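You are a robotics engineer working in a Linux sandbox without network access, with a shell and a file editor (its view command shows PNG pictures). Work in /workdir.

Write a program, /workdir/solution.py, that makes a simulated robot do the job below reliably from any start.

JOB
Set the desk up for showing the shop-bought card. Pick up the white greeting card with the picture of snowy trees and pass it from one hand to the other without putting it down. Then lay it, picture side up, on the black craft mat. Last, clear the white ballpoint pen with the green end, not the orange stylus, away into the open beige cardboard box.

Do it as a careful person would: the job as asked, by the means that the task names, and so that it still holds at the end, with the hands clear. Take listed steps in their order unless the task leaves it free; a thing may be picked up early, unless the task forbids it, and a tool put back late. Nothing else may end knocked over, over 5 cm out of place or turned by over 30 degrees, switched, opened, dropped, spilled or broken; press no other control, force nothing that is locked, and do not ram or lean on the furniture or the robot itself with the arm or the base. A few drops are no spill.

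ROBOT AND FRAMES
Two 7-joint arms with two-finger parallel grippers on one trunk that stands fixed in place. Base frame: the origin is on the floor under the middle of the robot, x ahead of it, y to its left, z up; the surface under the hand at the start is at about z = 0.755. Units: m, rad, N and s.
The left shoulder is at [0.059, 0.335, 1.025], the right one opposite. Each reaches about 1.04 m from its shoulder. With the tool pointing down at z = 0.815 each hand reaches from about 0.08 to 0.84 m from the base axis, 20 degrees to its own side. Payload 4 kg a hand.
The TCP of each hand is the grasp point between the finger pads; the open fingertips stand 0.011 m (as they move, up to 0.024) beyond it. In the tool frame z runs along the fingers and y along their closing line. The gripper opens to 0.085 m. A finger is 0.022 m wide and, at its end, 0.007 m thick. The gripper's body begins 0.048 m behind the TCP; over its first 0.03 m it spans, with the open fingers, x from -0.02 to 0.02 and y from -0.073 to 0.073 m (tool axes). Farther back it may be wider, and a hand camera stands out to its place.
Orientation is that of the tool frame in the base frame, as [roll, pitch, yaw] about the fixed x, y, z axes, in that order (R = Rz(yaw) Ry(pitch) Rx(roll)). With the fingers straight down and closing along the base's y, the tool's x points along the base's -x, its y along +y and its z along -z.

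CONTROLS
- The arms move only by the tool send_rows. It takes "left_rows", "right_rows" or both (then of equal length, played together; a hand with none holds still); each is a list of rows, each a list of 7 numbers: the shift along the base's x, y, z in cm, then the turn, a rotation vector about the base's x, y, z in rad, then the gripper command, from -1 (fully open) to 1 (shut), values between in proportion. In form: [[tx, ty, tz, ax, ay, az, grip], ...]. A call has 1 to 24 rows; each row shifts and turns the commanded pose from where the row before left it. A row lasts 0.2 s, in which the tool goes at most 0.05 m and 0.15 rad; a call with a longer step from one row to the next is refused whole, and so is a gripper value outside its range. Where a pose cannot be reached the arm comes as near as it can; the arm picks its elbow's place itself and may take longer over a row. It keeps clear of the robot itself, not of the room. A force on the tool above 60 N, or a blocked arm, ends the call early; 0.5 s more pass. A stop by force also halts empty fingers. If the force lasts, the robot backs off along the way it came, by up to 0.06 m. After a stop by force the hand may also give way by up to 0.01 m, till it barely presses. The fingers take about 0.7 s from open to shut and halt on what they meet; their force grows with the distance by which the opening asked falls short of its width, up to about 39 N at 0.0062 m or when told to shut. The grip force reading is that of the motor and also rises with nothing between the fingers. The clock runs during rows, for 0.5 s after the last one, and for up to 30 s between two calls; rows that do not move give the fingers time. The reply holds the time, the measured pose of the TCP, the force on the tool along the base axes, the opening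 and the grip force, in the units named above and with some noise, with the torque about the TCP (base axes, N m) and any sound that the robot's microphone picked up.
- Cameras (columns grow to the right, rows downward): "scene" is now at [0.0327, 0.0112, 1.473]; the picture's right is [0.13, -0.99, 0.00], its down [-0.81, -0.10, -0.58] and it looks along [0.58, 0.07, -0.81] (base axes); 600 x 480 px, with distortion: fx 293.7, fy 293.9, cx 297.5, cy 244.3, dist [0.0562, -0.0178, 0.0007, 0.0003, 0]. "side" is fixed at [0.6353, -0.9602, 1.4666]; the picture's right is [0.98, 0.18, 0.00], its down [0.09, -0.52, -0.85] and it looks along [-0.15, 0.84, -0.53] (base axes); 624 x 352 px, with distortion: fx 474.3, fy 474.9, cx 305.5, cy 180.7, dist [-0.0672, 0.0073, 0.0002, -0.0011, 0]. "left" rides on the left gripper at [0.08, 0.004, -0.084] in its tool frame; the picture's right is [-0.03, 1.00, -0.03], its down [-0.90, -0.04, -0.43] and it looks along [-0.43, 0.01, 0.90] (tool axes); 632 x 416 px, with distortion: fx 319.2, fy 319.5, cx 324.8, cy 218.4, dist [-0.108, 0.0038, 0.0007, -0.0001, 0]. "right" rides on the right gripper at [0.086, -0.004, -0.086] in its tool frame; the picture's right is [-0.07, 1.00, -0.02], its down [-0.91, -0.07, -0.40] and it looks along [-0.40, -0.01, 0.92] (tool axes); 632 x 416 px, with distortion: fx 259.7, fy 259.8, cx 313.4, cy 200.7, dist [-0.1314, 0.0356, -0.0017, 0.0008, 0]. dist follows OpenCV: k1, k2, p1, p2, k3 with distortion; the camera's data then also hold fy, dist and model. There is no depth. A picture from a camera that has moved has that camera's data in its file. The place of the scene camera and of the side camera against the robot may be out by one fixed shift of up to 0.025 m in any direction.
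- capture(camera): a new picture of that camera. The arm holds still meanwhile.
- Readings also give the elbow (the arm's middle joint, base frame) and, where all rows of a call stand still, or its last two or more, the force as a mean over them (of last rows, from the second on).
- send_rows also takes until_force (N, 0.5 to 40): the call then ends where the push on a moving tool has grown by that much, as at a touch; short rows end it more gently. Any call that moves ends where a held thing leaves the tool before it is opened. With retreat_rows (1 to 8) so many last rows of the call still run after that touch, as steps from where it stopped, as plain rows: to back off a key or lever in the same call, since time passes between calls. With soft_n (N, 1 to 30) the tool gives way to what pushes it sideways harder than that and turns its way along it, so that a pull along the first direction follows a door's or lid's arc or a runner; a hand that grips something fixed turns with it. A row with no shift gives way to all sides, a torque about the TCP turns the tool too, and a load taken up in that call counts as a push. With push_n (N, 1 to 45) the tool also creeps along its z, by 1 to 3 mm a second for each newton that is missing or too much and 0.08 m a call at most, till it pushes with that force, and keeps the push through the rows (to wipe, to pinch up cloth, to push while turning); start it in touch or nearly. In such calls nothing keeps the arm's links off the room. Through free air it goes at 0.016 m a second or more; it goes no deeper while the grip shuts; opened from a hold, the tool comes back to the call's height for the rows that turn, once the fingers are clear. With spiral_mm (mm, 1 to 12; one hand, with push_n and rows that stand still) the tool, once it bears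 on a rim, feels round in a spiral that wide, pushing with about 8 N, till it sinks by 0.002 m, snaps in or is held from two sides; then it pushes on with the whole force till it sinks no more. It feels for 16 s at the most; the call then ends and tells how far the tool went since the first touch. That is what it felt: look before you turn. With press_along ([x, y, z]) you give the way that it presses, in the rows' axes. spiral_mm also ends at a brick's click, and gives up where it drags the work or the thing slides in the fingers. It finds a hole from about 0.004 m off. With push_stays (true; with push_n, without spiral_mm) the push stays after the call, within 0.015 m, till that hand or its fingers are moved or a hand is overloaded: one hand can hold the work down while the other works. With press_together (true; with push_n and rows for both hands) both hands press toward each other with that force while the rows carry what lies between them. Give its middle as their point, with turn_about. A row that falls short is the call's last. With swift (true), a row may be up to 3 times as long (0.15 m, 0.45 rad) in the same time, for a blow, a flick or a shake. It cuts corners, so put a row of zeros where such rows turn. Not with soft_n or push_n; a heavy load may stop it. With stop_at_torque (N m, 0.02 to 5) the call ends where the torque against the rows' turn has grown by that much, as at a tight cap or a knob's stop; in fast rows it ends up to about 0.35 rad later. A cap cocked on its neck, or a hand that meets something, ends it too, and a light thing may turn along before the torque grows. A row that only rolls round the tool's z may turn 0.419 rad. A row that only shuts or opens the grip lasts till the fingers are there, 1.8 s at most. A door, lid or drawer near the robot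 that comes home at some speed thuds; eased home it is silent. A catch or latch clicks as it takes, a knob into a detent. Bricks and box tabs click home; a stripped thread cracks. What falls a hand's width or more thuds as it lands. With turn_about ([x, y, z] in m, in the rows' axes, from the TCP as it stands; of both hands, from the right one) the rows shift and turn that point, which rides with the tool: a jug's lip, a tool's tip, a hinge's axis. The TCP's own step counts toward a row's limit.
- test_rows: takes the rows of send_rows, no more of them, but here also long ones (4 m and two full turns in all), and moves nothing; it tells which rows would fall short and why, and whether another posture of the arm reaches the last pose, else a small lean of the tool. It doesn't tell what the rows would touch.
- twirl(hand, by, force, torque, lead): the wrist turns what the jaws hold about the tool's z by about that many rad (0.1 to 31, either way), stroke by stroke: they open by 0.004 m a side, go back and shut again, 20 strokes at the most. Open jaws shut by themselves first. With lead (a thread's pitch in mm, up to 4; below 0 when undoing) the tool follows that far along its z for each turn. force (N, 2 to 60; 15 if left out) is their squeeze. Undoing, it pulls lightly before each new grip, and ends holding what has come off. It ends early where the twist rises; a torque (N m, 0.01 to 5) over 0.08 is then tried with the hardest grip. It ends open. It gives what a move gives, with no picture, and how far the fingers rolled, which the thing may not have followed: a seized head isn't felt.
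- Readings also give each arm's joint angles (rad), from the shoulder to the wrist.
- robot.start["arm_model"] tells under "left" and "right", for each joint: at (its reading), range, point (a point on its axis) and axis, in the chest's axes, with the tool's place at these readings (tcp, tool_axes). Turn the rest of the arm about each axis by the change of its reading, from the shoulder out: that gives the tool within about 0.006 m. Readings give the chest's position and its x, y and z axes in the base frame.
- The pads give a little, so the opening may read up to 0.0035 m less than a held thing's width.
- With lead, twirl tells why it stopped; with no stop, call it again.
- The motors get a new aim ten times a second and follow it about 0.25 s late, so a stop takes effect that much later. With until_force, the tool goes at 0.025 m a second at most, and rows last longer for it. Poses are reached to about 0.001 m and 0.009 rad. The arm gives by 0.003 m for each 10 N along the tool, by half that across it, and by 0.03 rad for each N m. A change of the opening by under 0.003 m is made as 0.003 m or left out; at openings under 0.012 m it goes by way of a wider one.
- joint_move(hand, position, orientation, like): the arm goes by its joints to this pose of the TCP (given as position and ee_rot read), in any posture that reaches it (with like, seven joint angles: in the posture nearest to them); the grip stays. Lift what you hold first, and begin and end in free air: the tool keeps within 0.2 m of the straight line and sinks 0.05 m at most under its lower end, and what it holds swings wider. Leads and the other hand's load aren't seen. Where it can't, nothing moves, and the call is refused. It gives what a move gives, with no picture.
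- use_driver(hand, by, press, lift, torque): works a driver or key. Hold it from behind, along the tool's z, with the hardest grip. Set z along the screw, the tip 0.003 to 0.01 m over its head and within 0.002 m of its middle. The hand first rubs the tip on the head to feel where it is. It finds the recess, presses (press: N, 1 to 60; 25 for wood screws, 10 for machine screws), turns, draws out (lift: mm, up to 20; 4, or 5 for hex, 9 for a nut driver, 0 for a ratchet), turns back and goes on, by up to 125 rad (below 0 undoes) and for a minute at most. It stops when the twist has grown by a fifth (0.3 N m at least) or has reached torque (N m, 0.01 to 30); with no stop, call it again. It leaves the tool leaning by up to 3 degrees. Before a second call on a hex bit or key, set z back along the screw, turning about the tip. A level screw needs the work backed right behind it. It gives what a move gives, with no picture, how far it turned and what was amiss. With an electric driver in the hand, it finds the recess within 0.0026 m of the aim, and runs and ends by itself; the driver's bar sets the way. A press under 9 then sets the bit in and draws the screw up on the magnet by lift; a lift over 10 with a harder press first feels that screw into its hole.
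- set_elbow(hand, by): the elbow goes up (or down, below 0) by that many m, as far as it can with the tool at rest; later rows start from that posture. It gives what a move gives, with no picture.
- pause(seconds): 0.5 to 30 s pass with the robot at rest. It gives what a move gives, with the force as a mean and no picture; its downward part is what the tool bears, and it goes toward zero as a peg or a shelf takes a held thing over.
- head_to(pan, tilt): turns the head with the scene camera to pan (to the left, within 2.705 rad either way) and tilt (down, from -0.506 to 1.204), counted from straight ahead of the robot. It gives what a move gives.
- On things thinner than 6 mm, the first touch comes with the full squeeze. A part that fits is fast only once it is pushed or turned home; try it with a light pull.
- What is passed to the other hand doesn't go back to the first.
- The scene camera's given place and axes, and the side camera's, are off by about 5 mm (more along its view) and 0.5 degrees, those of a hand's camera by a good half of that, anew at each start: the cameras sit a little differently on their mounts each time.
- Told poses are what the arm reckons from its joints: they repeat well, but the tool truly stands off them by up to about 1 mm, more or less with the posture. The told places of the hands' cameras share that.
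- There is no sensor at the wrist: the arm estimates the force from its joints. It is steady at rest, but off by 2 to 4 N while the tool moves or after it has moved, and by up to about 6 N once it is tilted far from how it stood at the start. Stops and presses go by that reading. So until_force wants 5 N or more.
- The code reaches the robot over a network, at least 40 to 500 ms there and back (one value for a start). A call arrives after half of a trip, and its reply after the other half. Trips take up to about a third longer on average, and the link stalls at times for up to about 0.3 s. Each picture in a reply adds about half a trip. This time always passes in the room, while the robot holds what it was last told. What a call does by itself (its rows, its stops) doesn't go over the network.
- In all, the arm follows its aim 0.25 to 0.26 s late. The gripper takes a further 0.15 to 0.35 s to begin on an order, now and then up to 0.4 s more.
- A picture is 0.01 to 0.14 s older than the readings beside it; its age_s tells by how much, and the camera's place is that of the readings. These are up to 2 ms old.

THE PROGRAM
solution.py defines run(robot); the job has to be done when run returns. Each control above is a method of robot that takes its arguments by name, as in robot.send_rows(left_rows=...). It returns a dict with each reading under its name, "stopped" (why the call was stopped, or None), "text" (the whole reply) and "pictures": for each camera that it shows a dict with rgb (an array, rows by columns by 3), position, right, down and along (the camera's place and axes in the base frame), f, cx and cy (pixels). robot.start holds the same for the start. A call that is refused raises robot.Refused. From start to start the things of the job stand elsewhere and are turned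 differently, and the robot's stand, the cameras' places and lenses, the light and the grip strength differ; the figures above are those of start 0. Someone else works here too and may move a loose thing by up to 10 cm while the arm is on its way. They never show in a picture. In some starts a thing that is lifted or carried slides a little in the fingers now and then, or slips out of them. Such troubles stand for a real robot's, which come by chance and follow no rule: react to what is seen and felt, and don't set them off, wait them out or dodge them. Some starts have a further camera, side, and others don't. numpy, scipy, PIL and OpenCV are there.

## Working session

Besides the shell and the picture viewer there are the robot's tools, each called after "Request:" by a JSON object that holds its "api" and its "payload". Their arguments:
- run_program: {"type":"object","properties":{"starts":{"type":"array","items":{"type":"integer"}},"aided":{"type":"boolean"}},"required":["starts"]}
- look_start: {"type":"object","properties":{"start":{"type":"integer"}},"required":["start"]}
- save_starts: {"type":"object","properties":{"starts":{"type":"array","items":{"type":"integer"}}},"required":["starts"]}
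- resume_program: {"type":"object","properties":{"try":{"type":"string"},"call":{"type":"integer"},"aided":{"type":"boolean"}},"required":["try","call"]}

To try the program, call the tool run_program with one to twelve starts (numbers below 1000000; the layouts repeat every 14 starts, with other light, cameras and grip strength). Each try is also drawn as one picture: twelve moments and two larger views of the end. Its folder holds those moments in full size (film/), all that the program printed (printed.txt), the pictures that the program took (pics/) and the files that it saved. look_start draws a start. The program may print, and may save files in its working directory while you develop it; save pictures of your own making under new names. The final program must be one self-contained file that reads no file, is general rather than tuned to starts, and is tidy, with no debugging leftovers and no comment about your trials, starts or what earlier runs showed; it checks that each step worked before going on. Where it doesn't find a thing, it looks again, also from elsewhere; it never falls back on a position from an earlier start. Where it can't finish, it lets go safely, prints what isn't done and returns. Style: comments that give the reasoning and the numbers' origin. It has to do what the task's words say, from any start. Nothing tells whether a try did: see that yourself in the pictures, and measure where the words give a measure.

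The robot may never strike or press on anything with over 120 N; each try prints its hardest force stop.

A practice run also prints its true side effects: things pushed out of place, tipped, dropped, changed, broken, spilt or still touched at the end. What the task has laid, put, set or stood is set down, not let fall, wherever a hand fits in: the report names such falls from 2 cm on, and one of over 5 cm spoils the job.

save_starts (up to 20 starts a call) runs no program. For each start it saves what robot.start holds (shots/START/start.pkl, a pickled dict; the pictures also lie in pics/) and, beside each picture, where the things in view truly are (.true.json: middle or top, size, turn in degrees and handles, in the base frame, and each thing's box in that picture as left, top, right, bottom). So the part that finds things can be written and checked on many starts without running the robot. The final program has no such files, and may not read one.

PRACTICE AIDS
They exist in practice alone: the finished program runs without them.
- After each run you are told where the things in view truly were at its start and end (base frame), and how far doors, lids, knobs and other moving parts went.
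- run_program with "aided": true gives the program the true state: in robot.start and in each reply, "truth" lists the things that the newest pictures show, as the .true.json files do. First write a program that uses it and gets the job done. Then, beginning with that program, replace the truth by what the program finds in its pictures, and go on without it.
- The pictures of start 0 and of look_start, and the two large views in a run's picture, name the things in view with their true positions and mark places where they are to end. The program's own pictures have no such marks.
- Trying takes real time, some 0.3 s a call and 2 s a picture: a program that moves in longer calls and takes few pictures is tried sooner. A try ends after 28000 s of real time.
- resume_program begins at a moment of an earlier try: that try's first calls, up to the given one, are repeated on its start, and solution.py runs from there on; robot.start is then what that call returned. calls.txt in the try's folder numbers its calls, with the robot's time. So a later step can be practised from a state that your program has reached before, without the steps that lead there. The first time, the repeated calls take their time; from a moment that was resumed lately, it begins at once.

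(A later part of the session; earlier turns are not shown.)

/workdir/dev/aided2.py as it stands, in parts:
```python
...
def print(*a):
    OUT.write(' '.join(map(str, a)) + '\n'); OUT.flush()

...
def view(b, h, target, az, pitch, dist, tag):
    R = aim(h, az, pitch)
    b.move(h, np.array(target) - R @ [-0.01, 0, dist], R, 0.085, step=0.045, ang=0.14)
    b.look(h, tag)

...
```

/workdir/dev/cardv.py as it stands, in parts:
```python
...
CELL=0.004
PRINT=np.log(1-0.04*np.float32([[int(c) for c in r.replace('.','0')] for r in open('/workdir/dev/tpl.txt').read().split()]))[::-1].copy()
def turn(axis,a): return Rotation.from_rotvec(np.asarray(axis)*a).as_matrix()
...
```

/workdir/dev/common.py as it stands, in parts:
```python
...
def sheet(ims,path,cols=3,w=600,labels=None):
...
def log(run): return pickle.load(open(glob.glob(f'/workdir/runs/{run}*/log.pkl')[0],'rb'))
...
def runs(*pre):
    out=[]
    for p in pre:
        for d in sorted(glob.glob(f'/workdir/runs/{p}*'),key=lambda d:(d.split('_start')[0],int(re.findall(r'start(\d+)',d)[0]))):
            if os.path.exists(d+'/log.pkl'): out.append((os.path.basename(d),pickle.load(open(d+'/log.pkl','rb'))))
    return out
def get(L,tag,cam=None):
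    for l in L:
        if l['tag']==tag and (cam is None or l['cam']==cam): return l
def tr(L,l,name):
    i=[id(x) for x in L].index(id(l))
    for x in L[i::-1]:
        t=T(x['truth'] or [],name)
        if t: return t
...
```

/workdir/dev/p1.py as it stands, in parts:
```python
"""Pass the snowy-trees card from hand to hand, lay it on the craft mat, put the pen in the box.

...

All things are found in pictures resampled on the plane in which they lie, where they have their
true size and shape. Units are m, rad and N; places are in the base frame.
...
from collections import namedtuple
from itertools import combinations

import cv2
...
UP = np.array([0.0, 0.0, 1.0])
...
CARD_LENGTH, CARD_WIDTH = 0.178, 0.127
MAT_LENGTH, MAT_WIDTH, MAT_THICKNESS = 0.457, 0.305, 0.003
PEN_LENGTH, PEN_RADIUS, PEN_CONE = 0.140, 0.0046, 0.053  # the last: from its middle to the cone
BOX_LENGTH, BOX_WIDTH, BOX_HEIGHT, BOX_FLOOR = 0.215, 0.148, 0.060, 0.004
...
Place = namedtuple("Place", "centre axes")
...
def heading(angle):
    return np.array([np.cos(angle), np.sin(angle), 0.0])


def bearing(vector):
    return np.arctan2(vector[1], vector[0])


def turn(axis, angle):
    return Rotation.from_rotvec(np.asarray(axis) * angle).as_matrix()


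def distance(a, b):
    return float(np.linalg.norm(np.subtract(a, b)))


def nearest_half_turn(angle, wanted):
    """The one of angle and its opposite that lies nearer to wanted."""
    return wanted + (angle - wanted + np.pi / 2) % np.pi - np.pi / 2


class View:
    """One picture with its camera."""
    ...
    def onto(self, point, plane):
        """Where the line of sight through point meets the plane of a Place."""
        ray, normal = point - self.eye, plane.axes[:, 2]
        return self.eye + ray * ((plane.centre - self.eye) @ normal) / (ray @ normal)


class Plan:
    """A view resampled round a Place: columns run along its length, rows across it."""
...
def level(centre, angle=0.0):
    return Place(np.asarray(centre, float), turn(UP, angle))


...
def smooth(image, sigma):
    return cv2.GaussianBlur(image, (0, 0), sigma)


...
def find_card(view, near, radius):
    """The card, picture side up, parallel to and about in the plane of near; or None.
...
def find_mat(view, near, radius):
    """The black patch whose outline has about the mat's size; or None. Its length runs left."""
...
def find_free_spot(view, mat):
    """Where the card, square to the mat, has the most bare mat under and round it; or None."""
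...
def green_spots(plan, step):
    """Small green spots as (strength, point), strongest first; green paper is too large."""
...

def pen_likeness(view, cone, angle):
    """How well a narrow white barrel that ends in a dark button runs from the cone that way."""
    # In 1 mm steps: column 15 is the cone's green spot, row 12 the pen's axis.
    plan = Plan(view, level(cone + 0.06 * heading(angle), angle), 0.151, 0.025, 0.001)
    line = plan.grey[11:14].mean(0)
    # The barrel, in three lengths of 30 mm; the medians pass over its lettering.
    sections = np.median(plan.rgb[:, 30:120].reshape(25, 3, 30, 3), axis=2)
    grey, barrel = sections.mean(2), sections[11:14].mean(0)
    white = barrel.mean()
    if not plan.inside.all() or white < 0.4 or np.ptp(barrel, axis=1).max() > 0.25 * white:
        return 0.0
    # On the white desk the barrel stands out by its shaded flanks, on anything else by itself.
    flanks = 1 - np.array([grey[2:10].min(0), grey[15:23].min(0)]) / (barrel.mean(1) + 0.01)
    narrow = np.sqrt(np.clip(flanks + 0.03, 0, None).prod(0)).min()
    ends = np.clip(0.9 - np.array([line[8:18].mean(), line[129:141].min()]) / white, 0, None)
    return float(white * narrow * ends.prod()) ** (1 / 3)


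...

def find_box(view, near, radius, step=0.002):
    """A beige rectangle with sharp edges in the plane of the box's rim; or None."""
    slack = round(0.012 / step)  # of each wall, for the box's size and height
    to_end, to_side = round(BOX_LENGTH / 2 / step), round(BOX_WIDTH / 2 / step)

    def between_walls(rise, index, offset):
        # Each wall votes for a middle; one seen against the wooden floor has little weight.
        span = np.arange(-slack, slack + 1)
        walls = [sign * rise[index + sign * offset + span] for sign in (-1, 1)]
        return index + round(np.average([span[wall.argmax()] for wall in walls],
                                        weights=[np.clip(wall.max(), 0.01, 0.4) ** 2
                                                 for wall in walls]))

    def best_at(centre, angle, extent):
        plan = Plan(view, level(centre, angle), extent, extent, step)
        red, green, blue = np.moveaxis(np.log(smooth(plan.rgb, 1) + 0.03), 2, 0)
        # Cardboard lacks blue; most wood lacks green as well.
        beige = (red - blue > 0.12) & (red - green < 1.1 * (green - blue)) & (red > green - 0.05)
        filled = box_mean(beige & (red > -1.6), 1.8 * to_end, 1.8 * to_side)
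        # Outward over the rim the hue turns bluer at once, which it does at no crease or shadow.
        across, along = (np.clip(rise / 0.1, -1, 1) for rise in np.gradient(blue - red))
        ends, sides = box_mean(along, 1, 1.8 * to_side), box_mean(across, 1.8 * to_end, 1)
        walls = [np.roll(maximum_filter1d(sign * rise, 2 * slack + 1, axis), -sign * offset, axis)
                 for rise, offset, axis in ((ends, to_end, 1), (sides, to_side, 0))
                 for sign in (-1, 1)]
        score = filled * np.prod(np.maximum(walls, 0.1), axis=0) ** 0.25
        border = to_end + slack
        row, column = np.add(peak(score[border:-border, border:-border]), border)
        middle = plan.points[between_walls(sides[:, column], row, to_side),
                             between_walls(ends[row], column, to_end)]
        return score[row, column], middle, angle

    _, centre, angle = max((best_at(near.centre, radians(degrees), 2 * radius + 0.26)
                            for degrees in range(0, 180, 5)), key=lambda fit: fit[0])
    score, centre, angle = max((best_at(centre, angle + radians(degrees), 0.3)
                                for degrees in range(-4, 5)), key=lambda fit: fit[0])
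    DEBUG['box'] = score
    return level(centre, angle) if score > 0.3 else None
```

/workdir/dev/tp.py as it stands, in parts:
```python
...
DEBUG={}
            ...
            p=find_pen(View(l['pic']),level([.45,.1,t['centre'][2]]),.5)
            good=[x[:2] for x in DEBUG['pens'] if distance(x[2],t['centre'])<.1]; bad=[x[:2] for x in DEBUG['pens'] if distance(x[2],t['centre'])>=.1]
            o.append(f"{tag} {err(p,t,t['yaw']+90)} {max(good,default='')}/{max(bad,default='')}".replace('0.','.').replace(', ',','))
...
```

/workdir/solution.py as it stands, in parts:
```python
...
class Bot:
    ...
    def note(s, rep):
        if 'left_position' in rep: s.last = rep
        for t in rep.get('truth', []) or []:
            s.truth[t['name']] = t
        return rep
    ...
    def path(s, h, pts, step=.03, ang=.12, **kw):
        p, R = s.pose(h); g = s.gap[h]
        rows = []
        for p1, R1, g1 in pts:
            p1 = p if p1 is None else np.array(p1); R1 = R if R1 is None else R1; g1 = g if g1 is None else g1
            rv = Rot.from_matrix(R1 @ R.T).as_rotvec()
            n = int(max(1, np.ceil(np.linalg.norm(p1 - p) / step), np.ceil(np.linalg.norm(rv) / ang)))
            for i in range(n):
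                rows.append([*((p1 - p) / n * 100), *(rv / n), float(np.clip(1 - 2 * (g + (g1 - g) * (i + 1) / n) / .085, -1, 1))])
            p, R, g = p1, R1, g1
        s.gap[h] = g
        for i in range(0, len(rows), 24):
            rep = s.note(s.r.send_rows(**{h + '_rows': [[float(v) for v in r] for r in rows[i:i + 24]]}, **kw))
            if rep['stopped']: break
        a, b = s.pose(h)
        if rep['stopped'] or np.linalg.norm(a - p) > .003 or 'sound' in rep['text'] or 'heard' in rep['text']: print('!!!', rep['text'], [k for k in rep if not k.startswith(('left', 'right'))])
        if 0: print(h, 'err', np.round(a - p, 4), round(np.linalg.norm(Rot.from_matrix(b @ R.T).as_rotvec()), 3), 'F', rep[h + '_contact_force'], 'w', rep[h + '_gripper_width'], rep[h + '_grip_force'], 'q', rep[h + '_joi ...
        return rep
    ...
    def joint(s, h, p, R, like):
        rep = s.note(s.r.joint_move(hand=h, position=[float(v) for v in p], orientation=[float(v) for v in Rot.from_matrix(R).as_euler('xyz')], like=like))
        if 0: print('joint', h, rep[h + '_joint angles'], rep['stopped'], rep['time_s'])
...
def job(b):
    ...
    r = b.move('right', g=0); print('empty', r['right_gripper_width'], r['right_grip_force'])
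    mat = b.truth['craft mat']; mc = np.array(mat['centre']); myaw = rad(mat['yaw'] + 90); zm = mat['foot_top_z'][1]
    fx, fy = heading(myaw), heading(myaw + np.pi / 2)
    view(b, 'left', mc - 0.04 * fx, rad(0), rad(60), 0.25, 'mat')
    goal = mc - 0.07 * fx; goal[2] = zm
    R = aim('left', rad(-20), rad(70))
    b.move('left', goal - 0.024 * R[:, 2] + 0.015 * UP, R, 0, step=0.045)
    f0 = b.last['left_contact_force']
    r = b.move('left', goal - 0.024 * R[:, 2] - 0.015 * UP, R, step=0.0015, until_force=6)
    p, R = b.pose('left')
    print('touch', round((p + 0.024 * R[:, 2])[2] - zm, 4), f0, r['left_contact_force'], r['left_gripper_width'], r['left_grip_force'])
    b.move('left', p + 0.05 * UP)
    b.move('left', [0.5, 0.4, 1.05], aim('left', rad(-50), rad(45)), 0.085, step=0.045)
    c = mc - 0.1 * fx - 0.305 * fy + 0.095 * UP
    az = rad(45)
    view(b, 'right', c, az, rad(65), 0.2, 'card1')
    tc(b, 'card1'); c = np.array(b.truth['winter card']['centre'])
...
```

```bash
cd /workdir/dev; python3 - <<'E'
s=open('p1.py').read()
a=s.index('def pen_likeness('); b=s.index('def find_box(')
s=s[:a]+'''def pen_parts(blur):
    """Soft masks of the pen's parts in a strip of 170 x 30 mm, one column for each part.

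    They are the barrel, the cone, the button, the two flanks (shadow) and their halves at the
    button's end (the clip lies on either side), and the ground.
    """
    y, x = np.mgrid[-14:15:2, -84:85:2]
    barrel = (x > -61) & (x < 47) & (abs(y) < 3)
    cone = (x > 47) & (abs(y) < np.minimum((72 - x) / 3.5, 5))
    button = (x > -71) & (x < -61) & (abs(y) < 5)
    flanks = [(x > -61) & (x < end) & (abs(y - side) < 2) for end in (47, -20) for side in (-5, 5)]
    parts = [barrel, cone, button, *flanks, ~(barrel | cone | button)]
    return np.column_stack([smooth(np.float32(part), blur / 0.002).ravel() for part in parts])


def find_pen(view, near, radius):
    """The white pen with the green cone, in the plane of near; or None.

    Each small green spot is tried as the cone. A pen is there if the strip round it splits into
    a pen's parts, each of one colour. The stylus has orange bands and no green: it cannot pass.
    """
    parts = pen_parts(0.0005 + 0.5 * distance(view.eye, near.centre) / view.focal[0])
    solver = np.linalg.pinv(parts)

    def likeness(pen):
        plan = Plan(view, pen, 0.170, 0.030, 0.002)
        strip = plan.rgb.reshape(-1, 3)
        colours = solver @ strip
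        barrel, cone, button = colours[:3]
        white = barrel.mean() > 0.4 and np.ptp(barrel) < 0.25 * barrel.mean()
        dark_ends = cone.mean() < 0.6 * barrel.mean() and button.mean() < 0.75 * barrel.mean()
        if not (plan.inside.all() and white and dark_ends and cone[1] > cone[0]):
            return 0.0
        return 1 - (strip - parts @ colours).var(0).sum() / strip.var(0).sum()

    def fit(guess):
        def varied(x):
            return Place(guess.centre + guess.axes[:, :2] @ x[:2] * 0.001,
                         guess.axes @ turn(UP, x[2] * 0.015))

        best = minimize(lambda x: -likeness(varied(x)), np.zeros(3), method="Nelder-Mead",
                        options={"initial_simplex": np.vstack([np.zeros(3), 1.5 * np.eye(3)]),
                                 "xatol": 0.1, "fatol": 1e-3})
        return -best.fun, varied(best.x)

    step = 0.0015
    fits = [fit(max((level(cone - PEN_CONE * heading(angle), angle)
                     for angle in radians(np.arange(0, 360, 2.5))), key=likeness))
            for _, cone in green_spots(Plan(view, near, 2 * radius, 2 * radius, step), step)]
    DEBUG['pens'] = [(round(float(a), 2), 0, p.centre) for a, p in fits]
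    share, pen = max(fits, key=lambda fit: fit[0], default=(0, None))
    return pen if share > 0.6 else None


'''+s[b:]
open('p1.py','w').write(s)
E
sed -i "s/good=\[x\[:2\]/good=[x[0]/; s/bad=\[x\[:2\]/bad=[x[0]/; s/t\['centre'\])<.1\]/t['centre'])<.04]/; s/t\['centre'\])>=.1\]/t['centre'])>=.04]/" tp.py
python3 tp.py pen; python3 -c "
from tp import *
B=[]
for n,L in runs('003'):
    if n[9:] not in ('2','3','10'): continue
    l=get(L,'end'); t=tr(L,l,'card box'); print(t['size'])
    p=Plan(View(l['pic']),level(np.r_[t['centre'][:2],t['foot_top_z'][1]],radians(t['yaw']+90)),.36,.28,.002)
    lg=np.log(smooth(p.rgb,1)+.03)
    B+=[p.rgb*200,(lg[...,2]-lg[...,0])*250+200]
sheet(B,'../pics/v.png',6,260)
"
```

```text
1 survey NONE /.42 | passed [ 3 -4] 0 .78/.26 | laid NONE /.34 | pen1 [-3 -2] -0 .75/.14 | pen2 [-2 -2] -0 .64/.15 | end [ 2 -2] 1 .65/
2 survey [-12 -12] -1 .8/.39 | passed [-3 -7] 0 .77/.31 | laid NONE /.34 | pen1 [-3 -3] 0 .77/.26 | pen2 [-3 -2] 0 .69/.15 | end [ 2 -3] 1 .72/.0
3 survey [ 21 -12] -1 .84/.37 | passed [ 2 -1] -0 .87/.18 | laid NONE /.29 | pen1 [ 0 -4] -0 .82/.15 | pen2 [ 0 -3] 0 .71/.16 | end [6 2] 0 .7/
4 survey NONE /.38 | passed [0 1] 0 .82/.29 | laid NONE /.33 | pen1 [-1 -8] 0 .81/.18 | pen2 [-1 -7] 0 .71/.0 | end [ 0 -8] 1 .79/.0
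5 survey [-1  5] -1 .8/.37 | passed [-3 -4] -0 .84/.43 | laid NONE /.29 | pen1 [ 0 -5] -0 .86/.32 | pen2 [-1 -5] -0 .76/.4 | end [ 5 -2] 0 .83/.0
6 survey [6 9] -0 .84/.35
7 survey [ -5 -10] 0 .84/.32 | passed [-1  0] 0 .87/.0 | laid NONE /.34 | pen1 [-1 -3] 0 .86/.26 | pen2 [-1 -3] 1 .72/.14 | end [ 0 -3] 0 .83/.17
8 survey [15 10] 0 .8/.31 | passed [ 0 -5] 0 .88/.26 | laid NONE /.3 | pen1 [-1 -3] 1 .84/.12 | pen2 [-1 -3] 1 .71/.43 | end [ 1 -3] 0 .84/.0
9 survey [ 1 -6] -0 .82/.33 | passed [0 1] 0 .83/.32 | laid NONE /.35 | pen1 [-2 -4] 1 .83/.27 | pen2 [-1 -3] 1 .71/.0 | end [-3 -4] 1 .84/.34
10 survey [12  3] -1 .78/.33 | passed [-2 -4] 0 .86/.4 | laid NONE .39/.31 | pen1 [ 2 -1] 0 .81/.24 | pen2 [ 2 -1] 0 .69/.35 | end [3 2] 1 .6/.0
11 survey [18  0] -1 .86/.33 | passed [ 0 -4] -0 .86/.28 | laid NONE /.29 | pen1 [-1 -5] 0 .84/.35 | pen2 [-1 -5] 0 .75/.0 | end [5 4] 0 .77/.32
12 survey [  9 -12] -0 .82/.46 | passed [-2 -4] 1 .86/.28 | laid NONE /.35 | pen1 [-3 -3] 1 .83/.0 | pen2 [-3 -1] 1 .73/.24 | end [4 0] 0 .77/.31
[0.15, 0.227, 0.055]
[0.153, 0.214, 0.059]
[0.149, 0.199, 0.064]
```

View /workdir/pics/v.png

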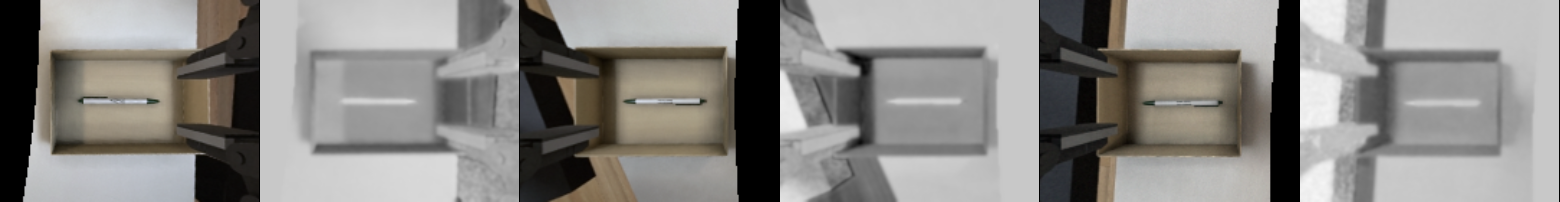

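```bash
cd /workdir/dev; python3 - <<'E'
s=open('p1.py').read()
a=s.index('    def between_walls('); b=s.index('    def best_at(')
s=s[:a]+'''    def between_walls(rise, index, offset):
        # Start from the plainer wall. The other may be hidden or seen against the wooden floor;
        # then the box's usual size stands in for it.
        def wall(sign, expected, play):
            span = np.clip(np.arange(expected - play, expected + play + 1), 0, len(rise) - 1)
            return (sign * rise[span]).max(), span[(sign * rise[span]).argmax()], sign

        strong, first, sign = max(wall(sign, index + sign * offset, 3 * slack) for sign in (-1, 1))
        weak, second, _ = wall(-sign, first - 2 * sign * offset, 2 * slack)
        return (first + second) // 2 if weak > 0.5 * strong else first - sign * offset

'''+s[b:]
s=s.replace("angle + radians(degrees), 0.3)","angle + radians(degrees), 0.34)")
s=s.replace("return level(centre, angle) if score > 0.3 else None","return level(centre, angle) if score > 0.27 else None")
s=s.replace("parts = pen_parts(0.0005 + 0.5 * distance(view.eye, near.centre) / view.focal[0])","pixel = distance(view.eye, near.centre) / view.focal[0]\n    parts = pen_parts(np.hypot(0.0014, 0.6 * pixel))  # 1.4 mm of smoothing hide the lettering")
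s=s.replace("strip = plan.rgb.reshape(-1, 3)","strip = smooth(plan.rgb, 0.0014 / 0.002).reshape(-1, 3)")
s=s.replace("from itertools import combinations\n","")
open('p1.py','w').write(s)
E
python3 tp.py pen | cut -d'|' -f1,2,4,5,6;  python3 tp.py box | cut -d'|' -f1-4
cat > p2.py <<'E'


# --------------------------------------------------------------------------------- the robot

DESK_GUESS = 0.755  # the given height of the work; the true one is found by touch
FULL_GAP = 0.085
FINGER_TIP, FINGER_WIDTH, FINGER_THICKNESS = 0.024, 0.022, 0.007  # the tip of nearly shut fingers
REACH_DOWN = 0.70  # from the shoulder with the tool upright: 1.04 m less 0.31 m of tool and a margin
TRAVEL = 0.19  # a level hand (0.073 m to each side) this high clears the 0.1 m pen pot
TRIES = 5

PINCH_DEPTH = 0.027  # of the fingertips on the card, which overhangs its pot by 0.05 m
PINCH_GAP = 0.04  # leaves 0.02 m above and below the card, and the knuckles off the desk
SKEW = radians(20)  # the laying hand comes this much from the front, which spares its reach


class Trouble(Exception):
    """A step did not work."""


class Rig:
    """The robot and its latest readings."""

    def __init__(self, robot):
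        self.robot, self.readings = robot, robot.start

    def call(self, control, **arguments):
        try:
            reply = getattr(self.robot, control)(**arguments)
        except self.robot.Refused as refusal:
            raise Trouble(f"{control} was refused: {refusal}") from refusal
        if "left_position" in reply:
            self.readings = reply
        return reply

    def look(self, camera):
        return View(self.call("capture", camera=camera)["pictures"][camera])


class Hand:
    def __init__(self, rig, name):
        self.rig, self.name = rig, name
        self.side = 1 if name == "left" else -1
        self.shoulder = np.array([0.059, 0.335 * self.side, 1.025])
        self.gap = FULL_GAP
        self.camera_error = np.zeros(3)  # in the tool's axes

    @property
    def position(self):
        return np.array(self.rig.readings[self.name + "_position"])

    @property
    def axes(self):
        return Rotation.from_euler("xyz", self.rig.readings[self.name + "_ee_rot"]).as_matrix()

    @property
    def width(self):
        return self.rig.readings[self.name + "_gripper_width"]

    @property
    def holds(self):
        """Empty fingers shut to nothing; the thinnest load, the folded card, has 0.8 mm."""
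        return self.gap == 0 and self.width > 0.0004

    def pointing(self, azimuth, dip):
        """Tool axes with one finger above the other and the camera on the side away from us."""
        z = heading(azimuth) * np.cos(dip) - UP * np.sin(dip)
        x = self.side * heading(azimuth + np.pi / 2)
        return np.column_stack([x, np.cross(z, x), z])

    def upright(self, camera_bearing):
        return self.pointing(camera_bearing - self.side * np.pi / 2, np.pi / 2)

    def reaches_down(self, point):
        return distance(point[:2], self.shoulder[:2]) < REACH_DOWN

    def follow(self, waypoints, step=0.04, until_force=None):
        """Go through (position, axes, gap) waypoints; tells whether a touch ended the way."""
        position, axes, gap = self.position, self.axes, self.gap
        rows = []
        for to_position, to_axes, to_gap in waypoints:
            shift = to_position - position
            spin = Rotation.from_matrix(to_axes @ axes.T).as_rotvec()
            count = int(max(np.linalg.norm(shift) / step, np.linalg.norm(spin) / 0.13)) + 1
            rows += [[*(shift / count * 100), *(spin / count), 1 - 2 * opening / FULL_GAP]
                     for opening in np.linspace(gap, to_gap, count + 1)[1:]]
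            position, axes, gap = to_position, to_axes, to_gap
        loaded = self.holds and gap == 0
        self.gap = gap
        for first in range(0, len(rows), 24):
            arguments = {self.name + "_rows": np.round(rows[first:first + 24], 6).tolist()}
            if until_force:
                arguments["until_force"] = until_force
            stopped = self.rig.call("send_rows", **arguments)["stopped"]
            if loaded and not self.holds:
                raise Trouble(f"the {self.name} hand lost its load")
            if stopped and until_force:
                return True
            if stopped:
                raise Trouble(f"the {self.name} hand was stopped: {stopped}")
        if distance(self.position, position) > 0.008:
            raise Trouble(f"the {self.name} hand fell short of {np.round(position, 3)}")
        return False

    def go(self, position, axes=None, gap=None, **manner):
        return self.follow([(np.asarray(position, float), self.axes if axes is None else axes,
                             self.gap if gap is None else gap)], **manner)

    def grip(self, gap):
        self.go(self.position, gap=gap)

    def rise_to(self, height):
        """Straight up; far out, also toward the shoulder, as the reach shrinks with the height."""
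        rise = height - self.position[2]
        if rise > 0.005:
            wrist = self.position + rise * UP - 0.31 * self.axes[:, 2]
            excess = max(distance(wrist, self.shoulder) - 0.72, 0)
            self.go(self.position + rise * UP
                    + 1.2 * excess * heading(bearing(self.shoulder - wrist)), step=0.02)

    def park(self):
        """Out to the side, clear of the head's view, in an elbow-up posture that suits all steps."""
        axes = self.pointing(-self.side * radians(30), radians(60))
        stopped = self.rig.call("joint_move", hand=self.name,
                                position=[0.45, 0.53 * self.side, 1.05],
                                orientation=Rotation.from_matrix(axes).as_euler("xyz").tolist(),
                                like=[-0.5, 0.3, 0.0, 1.7, -0.6, 1.0, 0.3])["stopped"]
        if stopped:
            raise Trouble(f"the {self.name} hand was stopped: {stopped}")

    def look(self):
        view = self.rig.look(self.name)
        view.eye -= self.axes @ self.camera_error
        return view

    def look_at(self, point, axes, stand_off, aside=0.0):
        """A picture with the point on the tool's axis, or aside of it toward the camera."""
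        self.go(point - axes @ [aside, 0, stand_off], axes, 0 if self.holds else FULL_GAP)
        return self.look()

    def relative(self, place):
        return Place(self.axes.T @ (place.centre - self.position), self.axes.T @ place.axes)

    def absolute(self, held):
        return Place(self.position + self.axes @ held.centre, self.axes @ held.axes)


def tool_pose(held, place):
    """The tool's position and axes that bring a thing, held as given in its frame, to a place."""
    axes = place.axes @ held.axes.T
    return place.centre - axes @ held.centre, axes


def lengthwise(place, direction):
    """The same place with its length axis on the side of direction."""
    flip = np.sign(place.axes[:, 0] @ direction) or 1
    return Place(place.centre, place.axes * [flip, flip, 1])


def lies_within(point, place, length, width):
    return bool(np.all(np.abs((point - place.centre) @ place.axes[:, :2]) < [length / 2, width / 2]))


def at_height(point, height):
    return np.array([point[0], point[1], height])


# ----------------------------------------------------------------------------------- the job

class Job:
    def __init__(self, robot):
        self.rig = Rig(robot)
        self.left, self.right = Hand(self.rig, "left"), Hand(self.rig, "right")
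        self.desk = DESK_GUESS
        self.mat = self.spot = self.pot = None
        self.held = None  # the card in the frame of the hand that holds it
        self.to_do = ["pass the card from hand to hand", "lay the card on the mat",
                      "put the pen in the box"]

    def withdraw(self, hand):
        hand.rise_to(self.desk + TRAVEL)
        hand.park()

    def search(self, name, find):
        """What find makes of the first view that shows the thing: the head's, then the hands'."""
        for pan, tilt in ((0.05, 0.88), (-0.4, 0.8), (0.45, 0.8)):
            self.rig.call("head_to", pan=pan, tilt=tilt)
            found = find(self.rig.look("scene"))
            if found is not None:
                return found
        # A hand's camera takes in about 0.4 by 0.5 m of the desk from 0.28 m.
        for hand, x, y in ((self.left, 0.55, 0.05), (self.right, 0.6, -0.25), (self.left, 0.55, 0.35),
                           (self.left, 0.78, 0.1), (self.right, 0.45, -0.1), (self.left, 0.45, 0.6)):
            axes = hand.pointing(-hand.side * radians(30), radians(72))
            found = find(hand.look_at(np.array([x, y, self.desk]), axes, 0.28))
            hand.park()
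            if found is not None:
                return found
        raise Trouble(f"the {name} was not found")

    def survey(self):
        """Find the mat and its bare part, and feel how high it lies."""
        def mat_and_spot(view):
            mat = find_mat(view, level([0.7, 0, self.desk]), 0.7)
            spot = mat and find_free_spot(view, mat)
            return spot and (mat, spot)

        self.withdraw(self.right)
        self.withdraw(self.left)
        mat, spot = self.search("mat", mat_and_spot)
        hand = self.left
        axes = hand.pointing(radians(-20), radians(70))
        touching = spot.centre - FINGER_TIP * axes[:, 2]
        hand.follow([(touching + height * UP, axes, 0) for height in (0.15, 0.035)])
        for _ in range(TRIES):
            if not hand.go(touching - 0.03 * UP, step=0.0015, until_force=6):
                break
            # The leaning fingers touch with an edge that lies 1 mm below their middle.
            top = (hand.position + FINGER_TIP * hand.axes[:, 2])[2] - 0.001
            self.desk = top - MAT_THICKNESS
            self.mat, self.spot = (Place(at_height(p.centre, top), p.axes) for p in (mat, spot))
            DEBUG['note']('top', top)
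            return self.withdraw(hand)
        raise Trouble("the mat was not felt")

    def measure_card(self, hand, rough):
        """The card's place from two close views.

        The camera's mounting error turns with the hand while the card stays, so two views from
        different dips give both.
        """
        seen, equations = [], []
        hand.camera_error = np.zeros(3)
        for dip in (68, 28):
            axes = hand.pointing(-hand.side * radians(45), radians(dip))
            rough = find_card(hand.look_at(rough.centre, axes, 0.2, -0.01), rough, 0.13)
            if rough is None:
                raise Trouble("the card did not show from close by")
            seen.append(rough.centre)
            equations.append(np.hstack([np.eye(3), hand.axes]))
        # Along the axis of the turn the two cannot be told apart; there the error counts as none.
        equations.append(np.hstack([np.zeros((3, 3)), 0.1 * np.eye(3)]))
        equations, values = np.vstack(equations), np.concatenate([*seen, np.zeros(3)])
        solution = np.linalg.lstsq(equations, values, rcond=None)[0]
        if distance(*seen) > 0.012 or distance(equations @ solution, values) > 0.003:
            raise Trouble("the card was moved")
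        hand.camera_error = solution[3:]
        DEBUG['note']('card', solution[:3], 'camerr', solution[3:], distance(equations @ solution, values))
        return Place(solution[:3], rough.axes)

    def pick_card(self, hand):
        rough = self.search("card", lambda view: find_card(view, level([0.6, 0, self.desk + 0.06]), 0.55))
        card = lengthwise(self.measure_card(hand, rough), heading(radians(55)))
        self.pot = card.centre
        # From the front right: the arm is at ease there, and clear of what stands further right.
        length_bearing = bearing(card.axes[:, 0])
        azimuth = np.clip(length_bearing - radians(40), radians(35), radians(60))
        tip = card.centre + card.axes @ [PINCH_DEPTH - CARD_LENGTH / 2,
                                         0.03 * np.sin(length_bearing - azimuth), 0]
        axes = hand.pointing(azimuth, 0)
        # Rather a little high, which lifts the card, than low, which would bend it over the rim.
        position = tip - FINGER_TIP * axes[:, 2] + 0.0015 * UP
        hand.go(position - 0.08 * axes[:, 2], axes, PINCH_GAP)
        now = find_card(self.rig.look("scene"), rough, 0.12)
        if now is not None:
            DEBUG['note']('shift', distance(now.centre, rough.centre))
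        hand.go(position, axes, step=0.012)
        hand.grip(0)
        if not hand.holds:
            hand.grip(PINCH_GAP)
            hand.go(position - 0.08 * axes[:, 2], step=0.02)
            raise Trouble("the fingers missed the card")
        self.held = hand.relative(Place(at_height(card.centre, hand.position[2]), card.axes))
        hand.go(at_height(position, self.desk + TRAVEL), axes, step=0.015)

    def see_held_card(self, holder, view):
        """Measure anew how the card sits in the fingers, in whose middle plane it has to lie."""
        expected = holder.absolute(self.held)
        card = find_card(view, expected, 0.06)
        if card is None:
            raise Trouble("the card did not show in the hand")
        card = lengthwise(Place(view.onto(card.centre, expected), card.axes), expected.axes[:, 0])
        DEBUG['note']('held shift', card.centre - expected.centre, np.degrees(bearing(expected.axes.T @ card.axes[:, 0])), DEBUG['card'])
        self.held = holder.relative(card)
        return card

    def pass_card(self):
        giver, taker = self.right, self.left
        # Turn the card so that both hands point inward by the same angle.
        grip_angle = bearing(self.held.axes[2])
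        offered = level([0.67, 0.6 * self.spot.centre[1], self.desk + TRAVEL],
                        np.pi / 2 - (grip_angle + SKEW) / 2)
        giver.go(*tool_pose(self.held, offered), step=0.03)
        azimuth = bearing(-offered.axes[:, 0]) + SKEW
        card = self.see_held_card(giver, taker.look_at(
            offered.centre, taker.pointing(azimuth, radians(40)), 0.19, -0.01))
        axes = taker.pointing(bearing(-card.axes[:, 0]) + SKEW, 0)
        position = (card.centre + (CARD_LENGTH / 2 - PINCH_DEPTH) * card.axes[:, 0]
                    - FINGER_TIP * axes[:, 2])
        taker.go(position - 0.06 * axes[:, 2], axes, PINCH_GAP)
        taker.go(position, axes, step=0.012)
        taker.grip(0)
        if not taker.holds:
            taker.grip(PINCH_GAP)
            taker.go(position - 0.08 * axes[:, 2], step=0.02)
            raise Trouble("the second hand missed the card")
        self.held = taker.relative(card)
        giver.grip(PINCH_GAP)
        giver.go(giver.position - 0.09 * giver.axes[:, 2], step=0.015)

    def lay_card(self):
        hand, watcher = self.left, self.right
        aside = Place(at_height(self.spot.centre, self.desk + TRAVEL) + [-0.12, 0.17, 0], self.spot.axes)
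        hand.go(*tool_pose(self.held, aside), step=0.03)
        view = watcher.look_at(self.spot.centre, watcher.pointing(radians(45), radians(52)), 0.33, -0.01)
        spot = find_free_spot(view, self.mat)
        if spot is None:
            raise Trouble("there is no room on the mat")
        DEBUG['note']('spot', spot.centre, DEBUG['spot'])
        self.spot = spot
        back, hinge = spot.axes[:, 0], -spot.axes[:, 1]
        foot = spot.centre - CARD_LENGTH / 2 * back

        def leaning(angle, lift):
            axes = turn(hinge, angle) @ spot.axes
            return tool_pose(self.held, Place(foot + CARD_LENGTH / 2 * axes[:, 0] + lift * UP, axes))

        first, last, gap = radians(22), radians(40), 0.035
        hand.follow([(*leaning(first, lift), 0) for lift in (0.09, 0.02)], step=0.025)
        self.see_held_card(hand, watcher.look())
        hand.go(*leaning(first, 0.0005), step=0.006)
        depth = CARD_LENGTH / 2 - (FINGER_TIP * UP - self.held.centre) @ self.held.axes[:, 0]

        def bearing_edge(card_angle, hand_angle, overlap):
            edge = foot + CARD_LENGTH * turn(hinge, card_angle) @ back
            tilt, axes = turn(hinge, hand_angle), leaning(hand_angle, 0)[1]
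            return edge + tilt @ (gap / 2 * UP - overlap * back) + sideways - FINGER_TIP * axes[:, 2], axes, gap

        sideways = hinge * ((hand.position + FINGER_TIP * hand.axes[:, 2] - foot) @ hinge)
        overlap = 0.75 * depth
        lowest = np.arcsin((0.006 + FINGER_THICKNESS * np.cos(last) + overlap * np.sin(last)) / CARD_LENGTH)
        stages = np.linspace([first, first + radians(3), depth], [lowest, last, overlap], 12)
        hand.follow([bearing_edge(*stages[0])], step=0.004)
        hand.follow([bearing_edge(*stage) for stage in stages[1:]])
        hand.go(hand.position + (overlap + 0.012) * back, step=0.003)
        hand.go(hand.position + 0.1 * UP - 0.06 * hand.axes[:, 2])
        view = watcher.look()
        card = find_card(view, spot, 0.12)
        if card is None or not lies_within(card.centre, spot, 0.1, 0.06) or abs(card.centre[2] - spot.centre[2]) > 0.015:
            raise Trouble("the card does not lie on the mat")
        DEBUG['note']('laid', card.centre - spot.centre)

    def pick_pen(self):
        hand = self.left
        height = self.desk + PEN_RADIUS
        pen = self.search("pen", lambda view: find_pen(view, level([0.45, 0.05, height]), 0.5))
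        camera = nearest_half_turn(bearing(pen.axes[:, 0]), radians(20))
        for above in (0.14, 0.1):
            hand.go(pen.centre + above * UP, hand.upright(camera), FULL_GAP)
            pen = find_pen(hand.look(), pen, 0.2)
            if pen is None:
                raise Trouble("the pen did not show from close by")
            DEBUG['note']('pen', pen.centre, sorted(x[0] for x in DEBUG['pens'])[-2:])
            camera = nearest_half_turn(bearing(pen.axes[:, 0]), camera)
        axes = hand.upright(camera)
        hand.go(pen.centre + 0.09 * UP, axes, 0.028)
        if hand.go(at_height(pen.centre, self.desk + FINGER_TIP + 0.0015), axes, step=0.004, until_force=7):
            hand.go(hand.position + 0.001 * UP)
        hand.grip(0)
        if not 0.005 < hand.width < 0.016:
            hand.grip(0.028)
            raise Trouble("the fingers missed the pen")
        hand.rise_to(self.desk + 0.13)

    def put_pen(self, box):
        hand = self.left
        axes = hand.upright(nearest_half_turn(bearing(box.axes[:, 0]), radians(10)))
        box = find_box(hand.look_at(box.centre, axes, 0.15, 0.03), box, 0.13)
        if box is None:
            raise Trouble("the box did not show from close by")
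        DEBUG['note']('box', box.centre, DEBUG['box'])
        axes = hand.upright(nearest_half_turn(bearing(box.axes[:, 0]), bearing(axes[:, 0])))
        hand.go(box.centre + 0.04 * UP, axes)
        hand.go(at_height(box.centre, self.desk + BOX_FLOOR + FINGER_TIP + 0.0015), axes, step=0.004, until_force=7)
        hand.grip(0.024)
        hand.rise_to(self.desk + 0.13)
        view = hand.look_at(box.centre, axes, 0.15, 0.03)
        pen = find_pen(view, level(at_height(box.centre, self.desk + BOX_FLOOR + PEN_RADIUS)), 0.2)
        DEBUG['note']('pen in', pen, sorted(x[0] for x in DEBUG['pens'])[-2:])

    def do(self):
        self.survey()
        self.pick_card(self.right)
        self.pass_card()
        self.lay_card()
        self.withdraw(self.right)
        self.withdraw(self.left)
        box = self.search("box", lambda view: find_box(view, level([0.55, 0.1, self.desk + BOX_HEIGHT]), 0.55, 0.004))
        self.pick_pen()
        self.put_pen(box)
        self.withdraw(self.left)


def run(robot):
    job = Job(robot)
    try:
        job.do()
    except Trouble as trouble:
        print("TROUBLE", trouble)
        job.rig.look('scene')
E
cat > shim.py <<'E'


# ---- development shim
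import pickle as _pk
_OUT = open('out.txt', 'w')
def _note(*a):
    _OUT.write(' '.join(str(np.round(x, 4)) if isinstance(x, (float, np.ndarray, np.floating)) else str(x) for x in a) + '\n'); _OUT.flush()
DEBUG = {'note': _note}
_LOG = []
class _Spy:
    def __init__(s, r): s._r = r; s.start = r.start; s.Refused = r.Refused; s.state = r.start; s.n = 0
    def __getattr__(s, name):
        def f(**kw):
            import inspect
            rep = getattr(s._r, name)(**kw); s.n += 1
            tag = '/'.join([x.function for x in inspect.stack(0) if x.function not in ('f', 'call', 'look', 'go', 'follow')][:2])
            if 'left_position' in rep: s.state = {k: v for k, v in rep.items() if k not in ('pictures', 'truth')}
            if name == 'capture':
                _LOG.append(dict(tag=tag, n=s.n, cam=kw['camera'], pic=rep['pictures'][kw['camera']], truth=rep.get('truth'), state=s.state))
            extra = [l for l in rep['text'].split('\n') if not l.startswith(('left', 'right', 'chest', 'head', 'time_s', 'taken'))]
            if 'left_position' in rep:
                h = kw.get('hand') or ('left' if 'left_rows' in kw else 'right')
                _note('.', s.n, rep['time_s'], tag, name, h, rep[h + '_position'], 'w', rep['left_gripper_width'], rep['right_gripper_width'], 'F', rep[h + '_contact_force'], 'q', rep[h + '_joint angles'], 'ez', rep[h + '_elbow'][2])
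            if extra: _note('!', s.n, tag, ' | '.join(extra)[:300])
            return rep
        return f
_run = run
def run(robot):
    try:
        _run(_Spy(robot))
    finally:
        _pk.dump(_LOG, open('log.pkl', 'wb'))
E
cat > build.py <<'E'
import sys,re
s=open('/workdir/dev/p1.py').read().replace('@TPL@',open('/workdir/dev/tpl.txt').read())+open('/workdir/dev/p2.py').read()
if 'final' in sys.argv:
    s=''.join(l for l in s.splitlines(True) if 'DEBUG' not in l)
else:
    s+=open('/workdir/dev/shim.py').read()
    for a in sys.argv[1:]: s+=open('/workdir/dev/'+a).read()
compile(s,'solution.py','exec')
open('/workdir/solution.py','w').write(s)
E
python3 build.py
```

```text
1 survey NONE /.4 | passed [ 3 -4] 0 .82/.29 | pen1 [-3 -2] -0 .81/.31 | pen2 [-2 -2] -0 .7/.32 | end [ 2 -3] 0 .68/
2 survey [-12 -12] -1 .81/.42 | passed [-3 -7] 1 .78/.32 | pen1 [-3 -2] 0 .83/.34 | pen2 [-3 -2] 0 .75/.33 | end [ 2 -3] 1 .76/.0
3 survey [ 21 -12] -1 .85/.4 | passed [ 2 -1] -0 .9/.22 | pen1 [ 0 -4] -0 .87/.0 | pen2 [ 0 -3] 0 .74/.22 | end [7 2] -0 .75/
4 survey NONE /.41 | passed [0 1] 0 .85/.32 | pen1 [-1 -8] 0 .87/.29 | pen2 [-1 -6] 0 .76/.0 | end [ 0 -8] 1 .86/.0
5 survey [-1  5] -2 .81/.39 | passed [-3 -4] 0 .87/.45 | pen1 [-1 -5] -0 .89/.35 | pen2 [ 0 -5] -0 .77/.44 | end [ 4 -2] 0 .89/.0
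6 survey [6 9] -0 .85/.39
7 survey [ -5 -10] 0 .86/.36 | passed [-1  0] 0 .89/.0 | pen1 [-1 -3] 0 .89/.31 | pen2 [-1 -3] 1 .74/.16 | end [ 0 -3] 0 .88/.21
8 survey [15 10] 0 .82/.35 | passed [ 0 -5] 0 .9/.29 | pen1 [-1 -3] 1 .88/.19 | pen2 [-1 -3] 1 .74/.47 | end [ 0 -3] 1 .89/.0
9 survey [ 0 -6] -0 .84/.37 | passed [0 1] 0 .87/.35 | pen1 [-2 -4] 1 .87/.21 | pen2 [-1 -3] 1 .77/.21 | end [-3 -4] 1 .89/.4
10 survey [11  4] -1 .82/.39 | passed [-2 -4] 0 .9/.42 | pen1 [ 2 -1] 0 .86/.3 | pen2 [ 2 -1] 0 .73/.42 | end [3 1] 1 .61/.34
11 survey [18  0] -1 .88/.36 | passed [ 0 -4] -0 .88/.31 | pen1 [-1 -5] 0 .88/.37 | pen2 [-1 -5] 0 .77/.33 | end [5 4] 0 .87/.34
12 survey [  9 -12] -0 .84/.49 | passed [-2 -4] 1 .88/.2 | pen1 [-3 -2] 1 .87/.0 | pen2 [-3 -1] 1 .76/.27 | end [5 0] -0 .86/.38
1 survey [ -8 -11] 0 0.54 0.5s | box0 [-16  -2] -1 0.57 0.3s | box1 [-6 -2] -1 0.49 0.3s | end [-6 -2] -1 0.59 0.3s 
2 survey [-24 -14] -1 0.65 0.5s | box0 [2 0] 0 0.49 0.3s | box1 [14 -3] 0 0.40 0.3s | end [14 -3] 0 0.40 0.3s 
3 survey [24 -4] 0 0.67 0.5s | box0 [8 4] 0 0.65 0.3s | box1 [12  5] 0 0.62 0.3s | end [23  9] 0 0.61 0.3s 
4 survey [-26  -4] 2 0.38 0.5s | box0 [-2 -6] 0 0.67 0.3s | box1 [-2 -6] 0 0.42 0.3s | end [-1  0] 1 0.53 0.3s 
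5 survey [-5  5] -1 0.69 0.5s | box0 [9 0] 0 0.50 0.3s | box1 [ 5 -1] -1 0.45 0.3s | end [3 1] -1 0.43 0.3s 
6 survey [-8  4] 0 0.61 0.5s | mat NONE 0.12 0.5s
7 survey [-32 -15] 1 0.60 0.5s | box0 [3 1] 0 0.60 0.3s | box1 [2 5] 1 0.45 0.3s | end [2 5] 1 0.51 0.3s 
8 survey [-20  -4] -2 0.55 0.5s | box0 [6 2] 0 0.71 0.3s | box1 [-5  9] 1 0.49 0.3s | end [8 3] 0 0.59 0.3s 
9 survey [-12  -8] 0 0.83 0.5s | box0 [ 0 -1] 0 0.70 0.3s | box1 [ 0 -5] 0 0.56 0.3s | end [-1 -7] 0 0.64 0.3s 
10 survey [6 8] 0 0.72 0.5s | box0 [-30   5] 0 0.49 0.3s | box1 [1 4] 0 0.42 0.3s | end [-14   4] 1 0.50 0.3s 
11 survey [-10 -22] 0 0.48 0.5s | box0 [3 1] 0 0.57 0.3s | box1 [4 3] 1 0.51 0.3s | end [4 3] 1 0.58 0.3s 
12 survey [ -4 -10] -1 0.68 0.5s | box0 [ 0 -9] -1 0.56 0.3s | box1 [6 2] -1 0.49 0.3s | end [ 4 -2] 0 0.57 0.3s 
```

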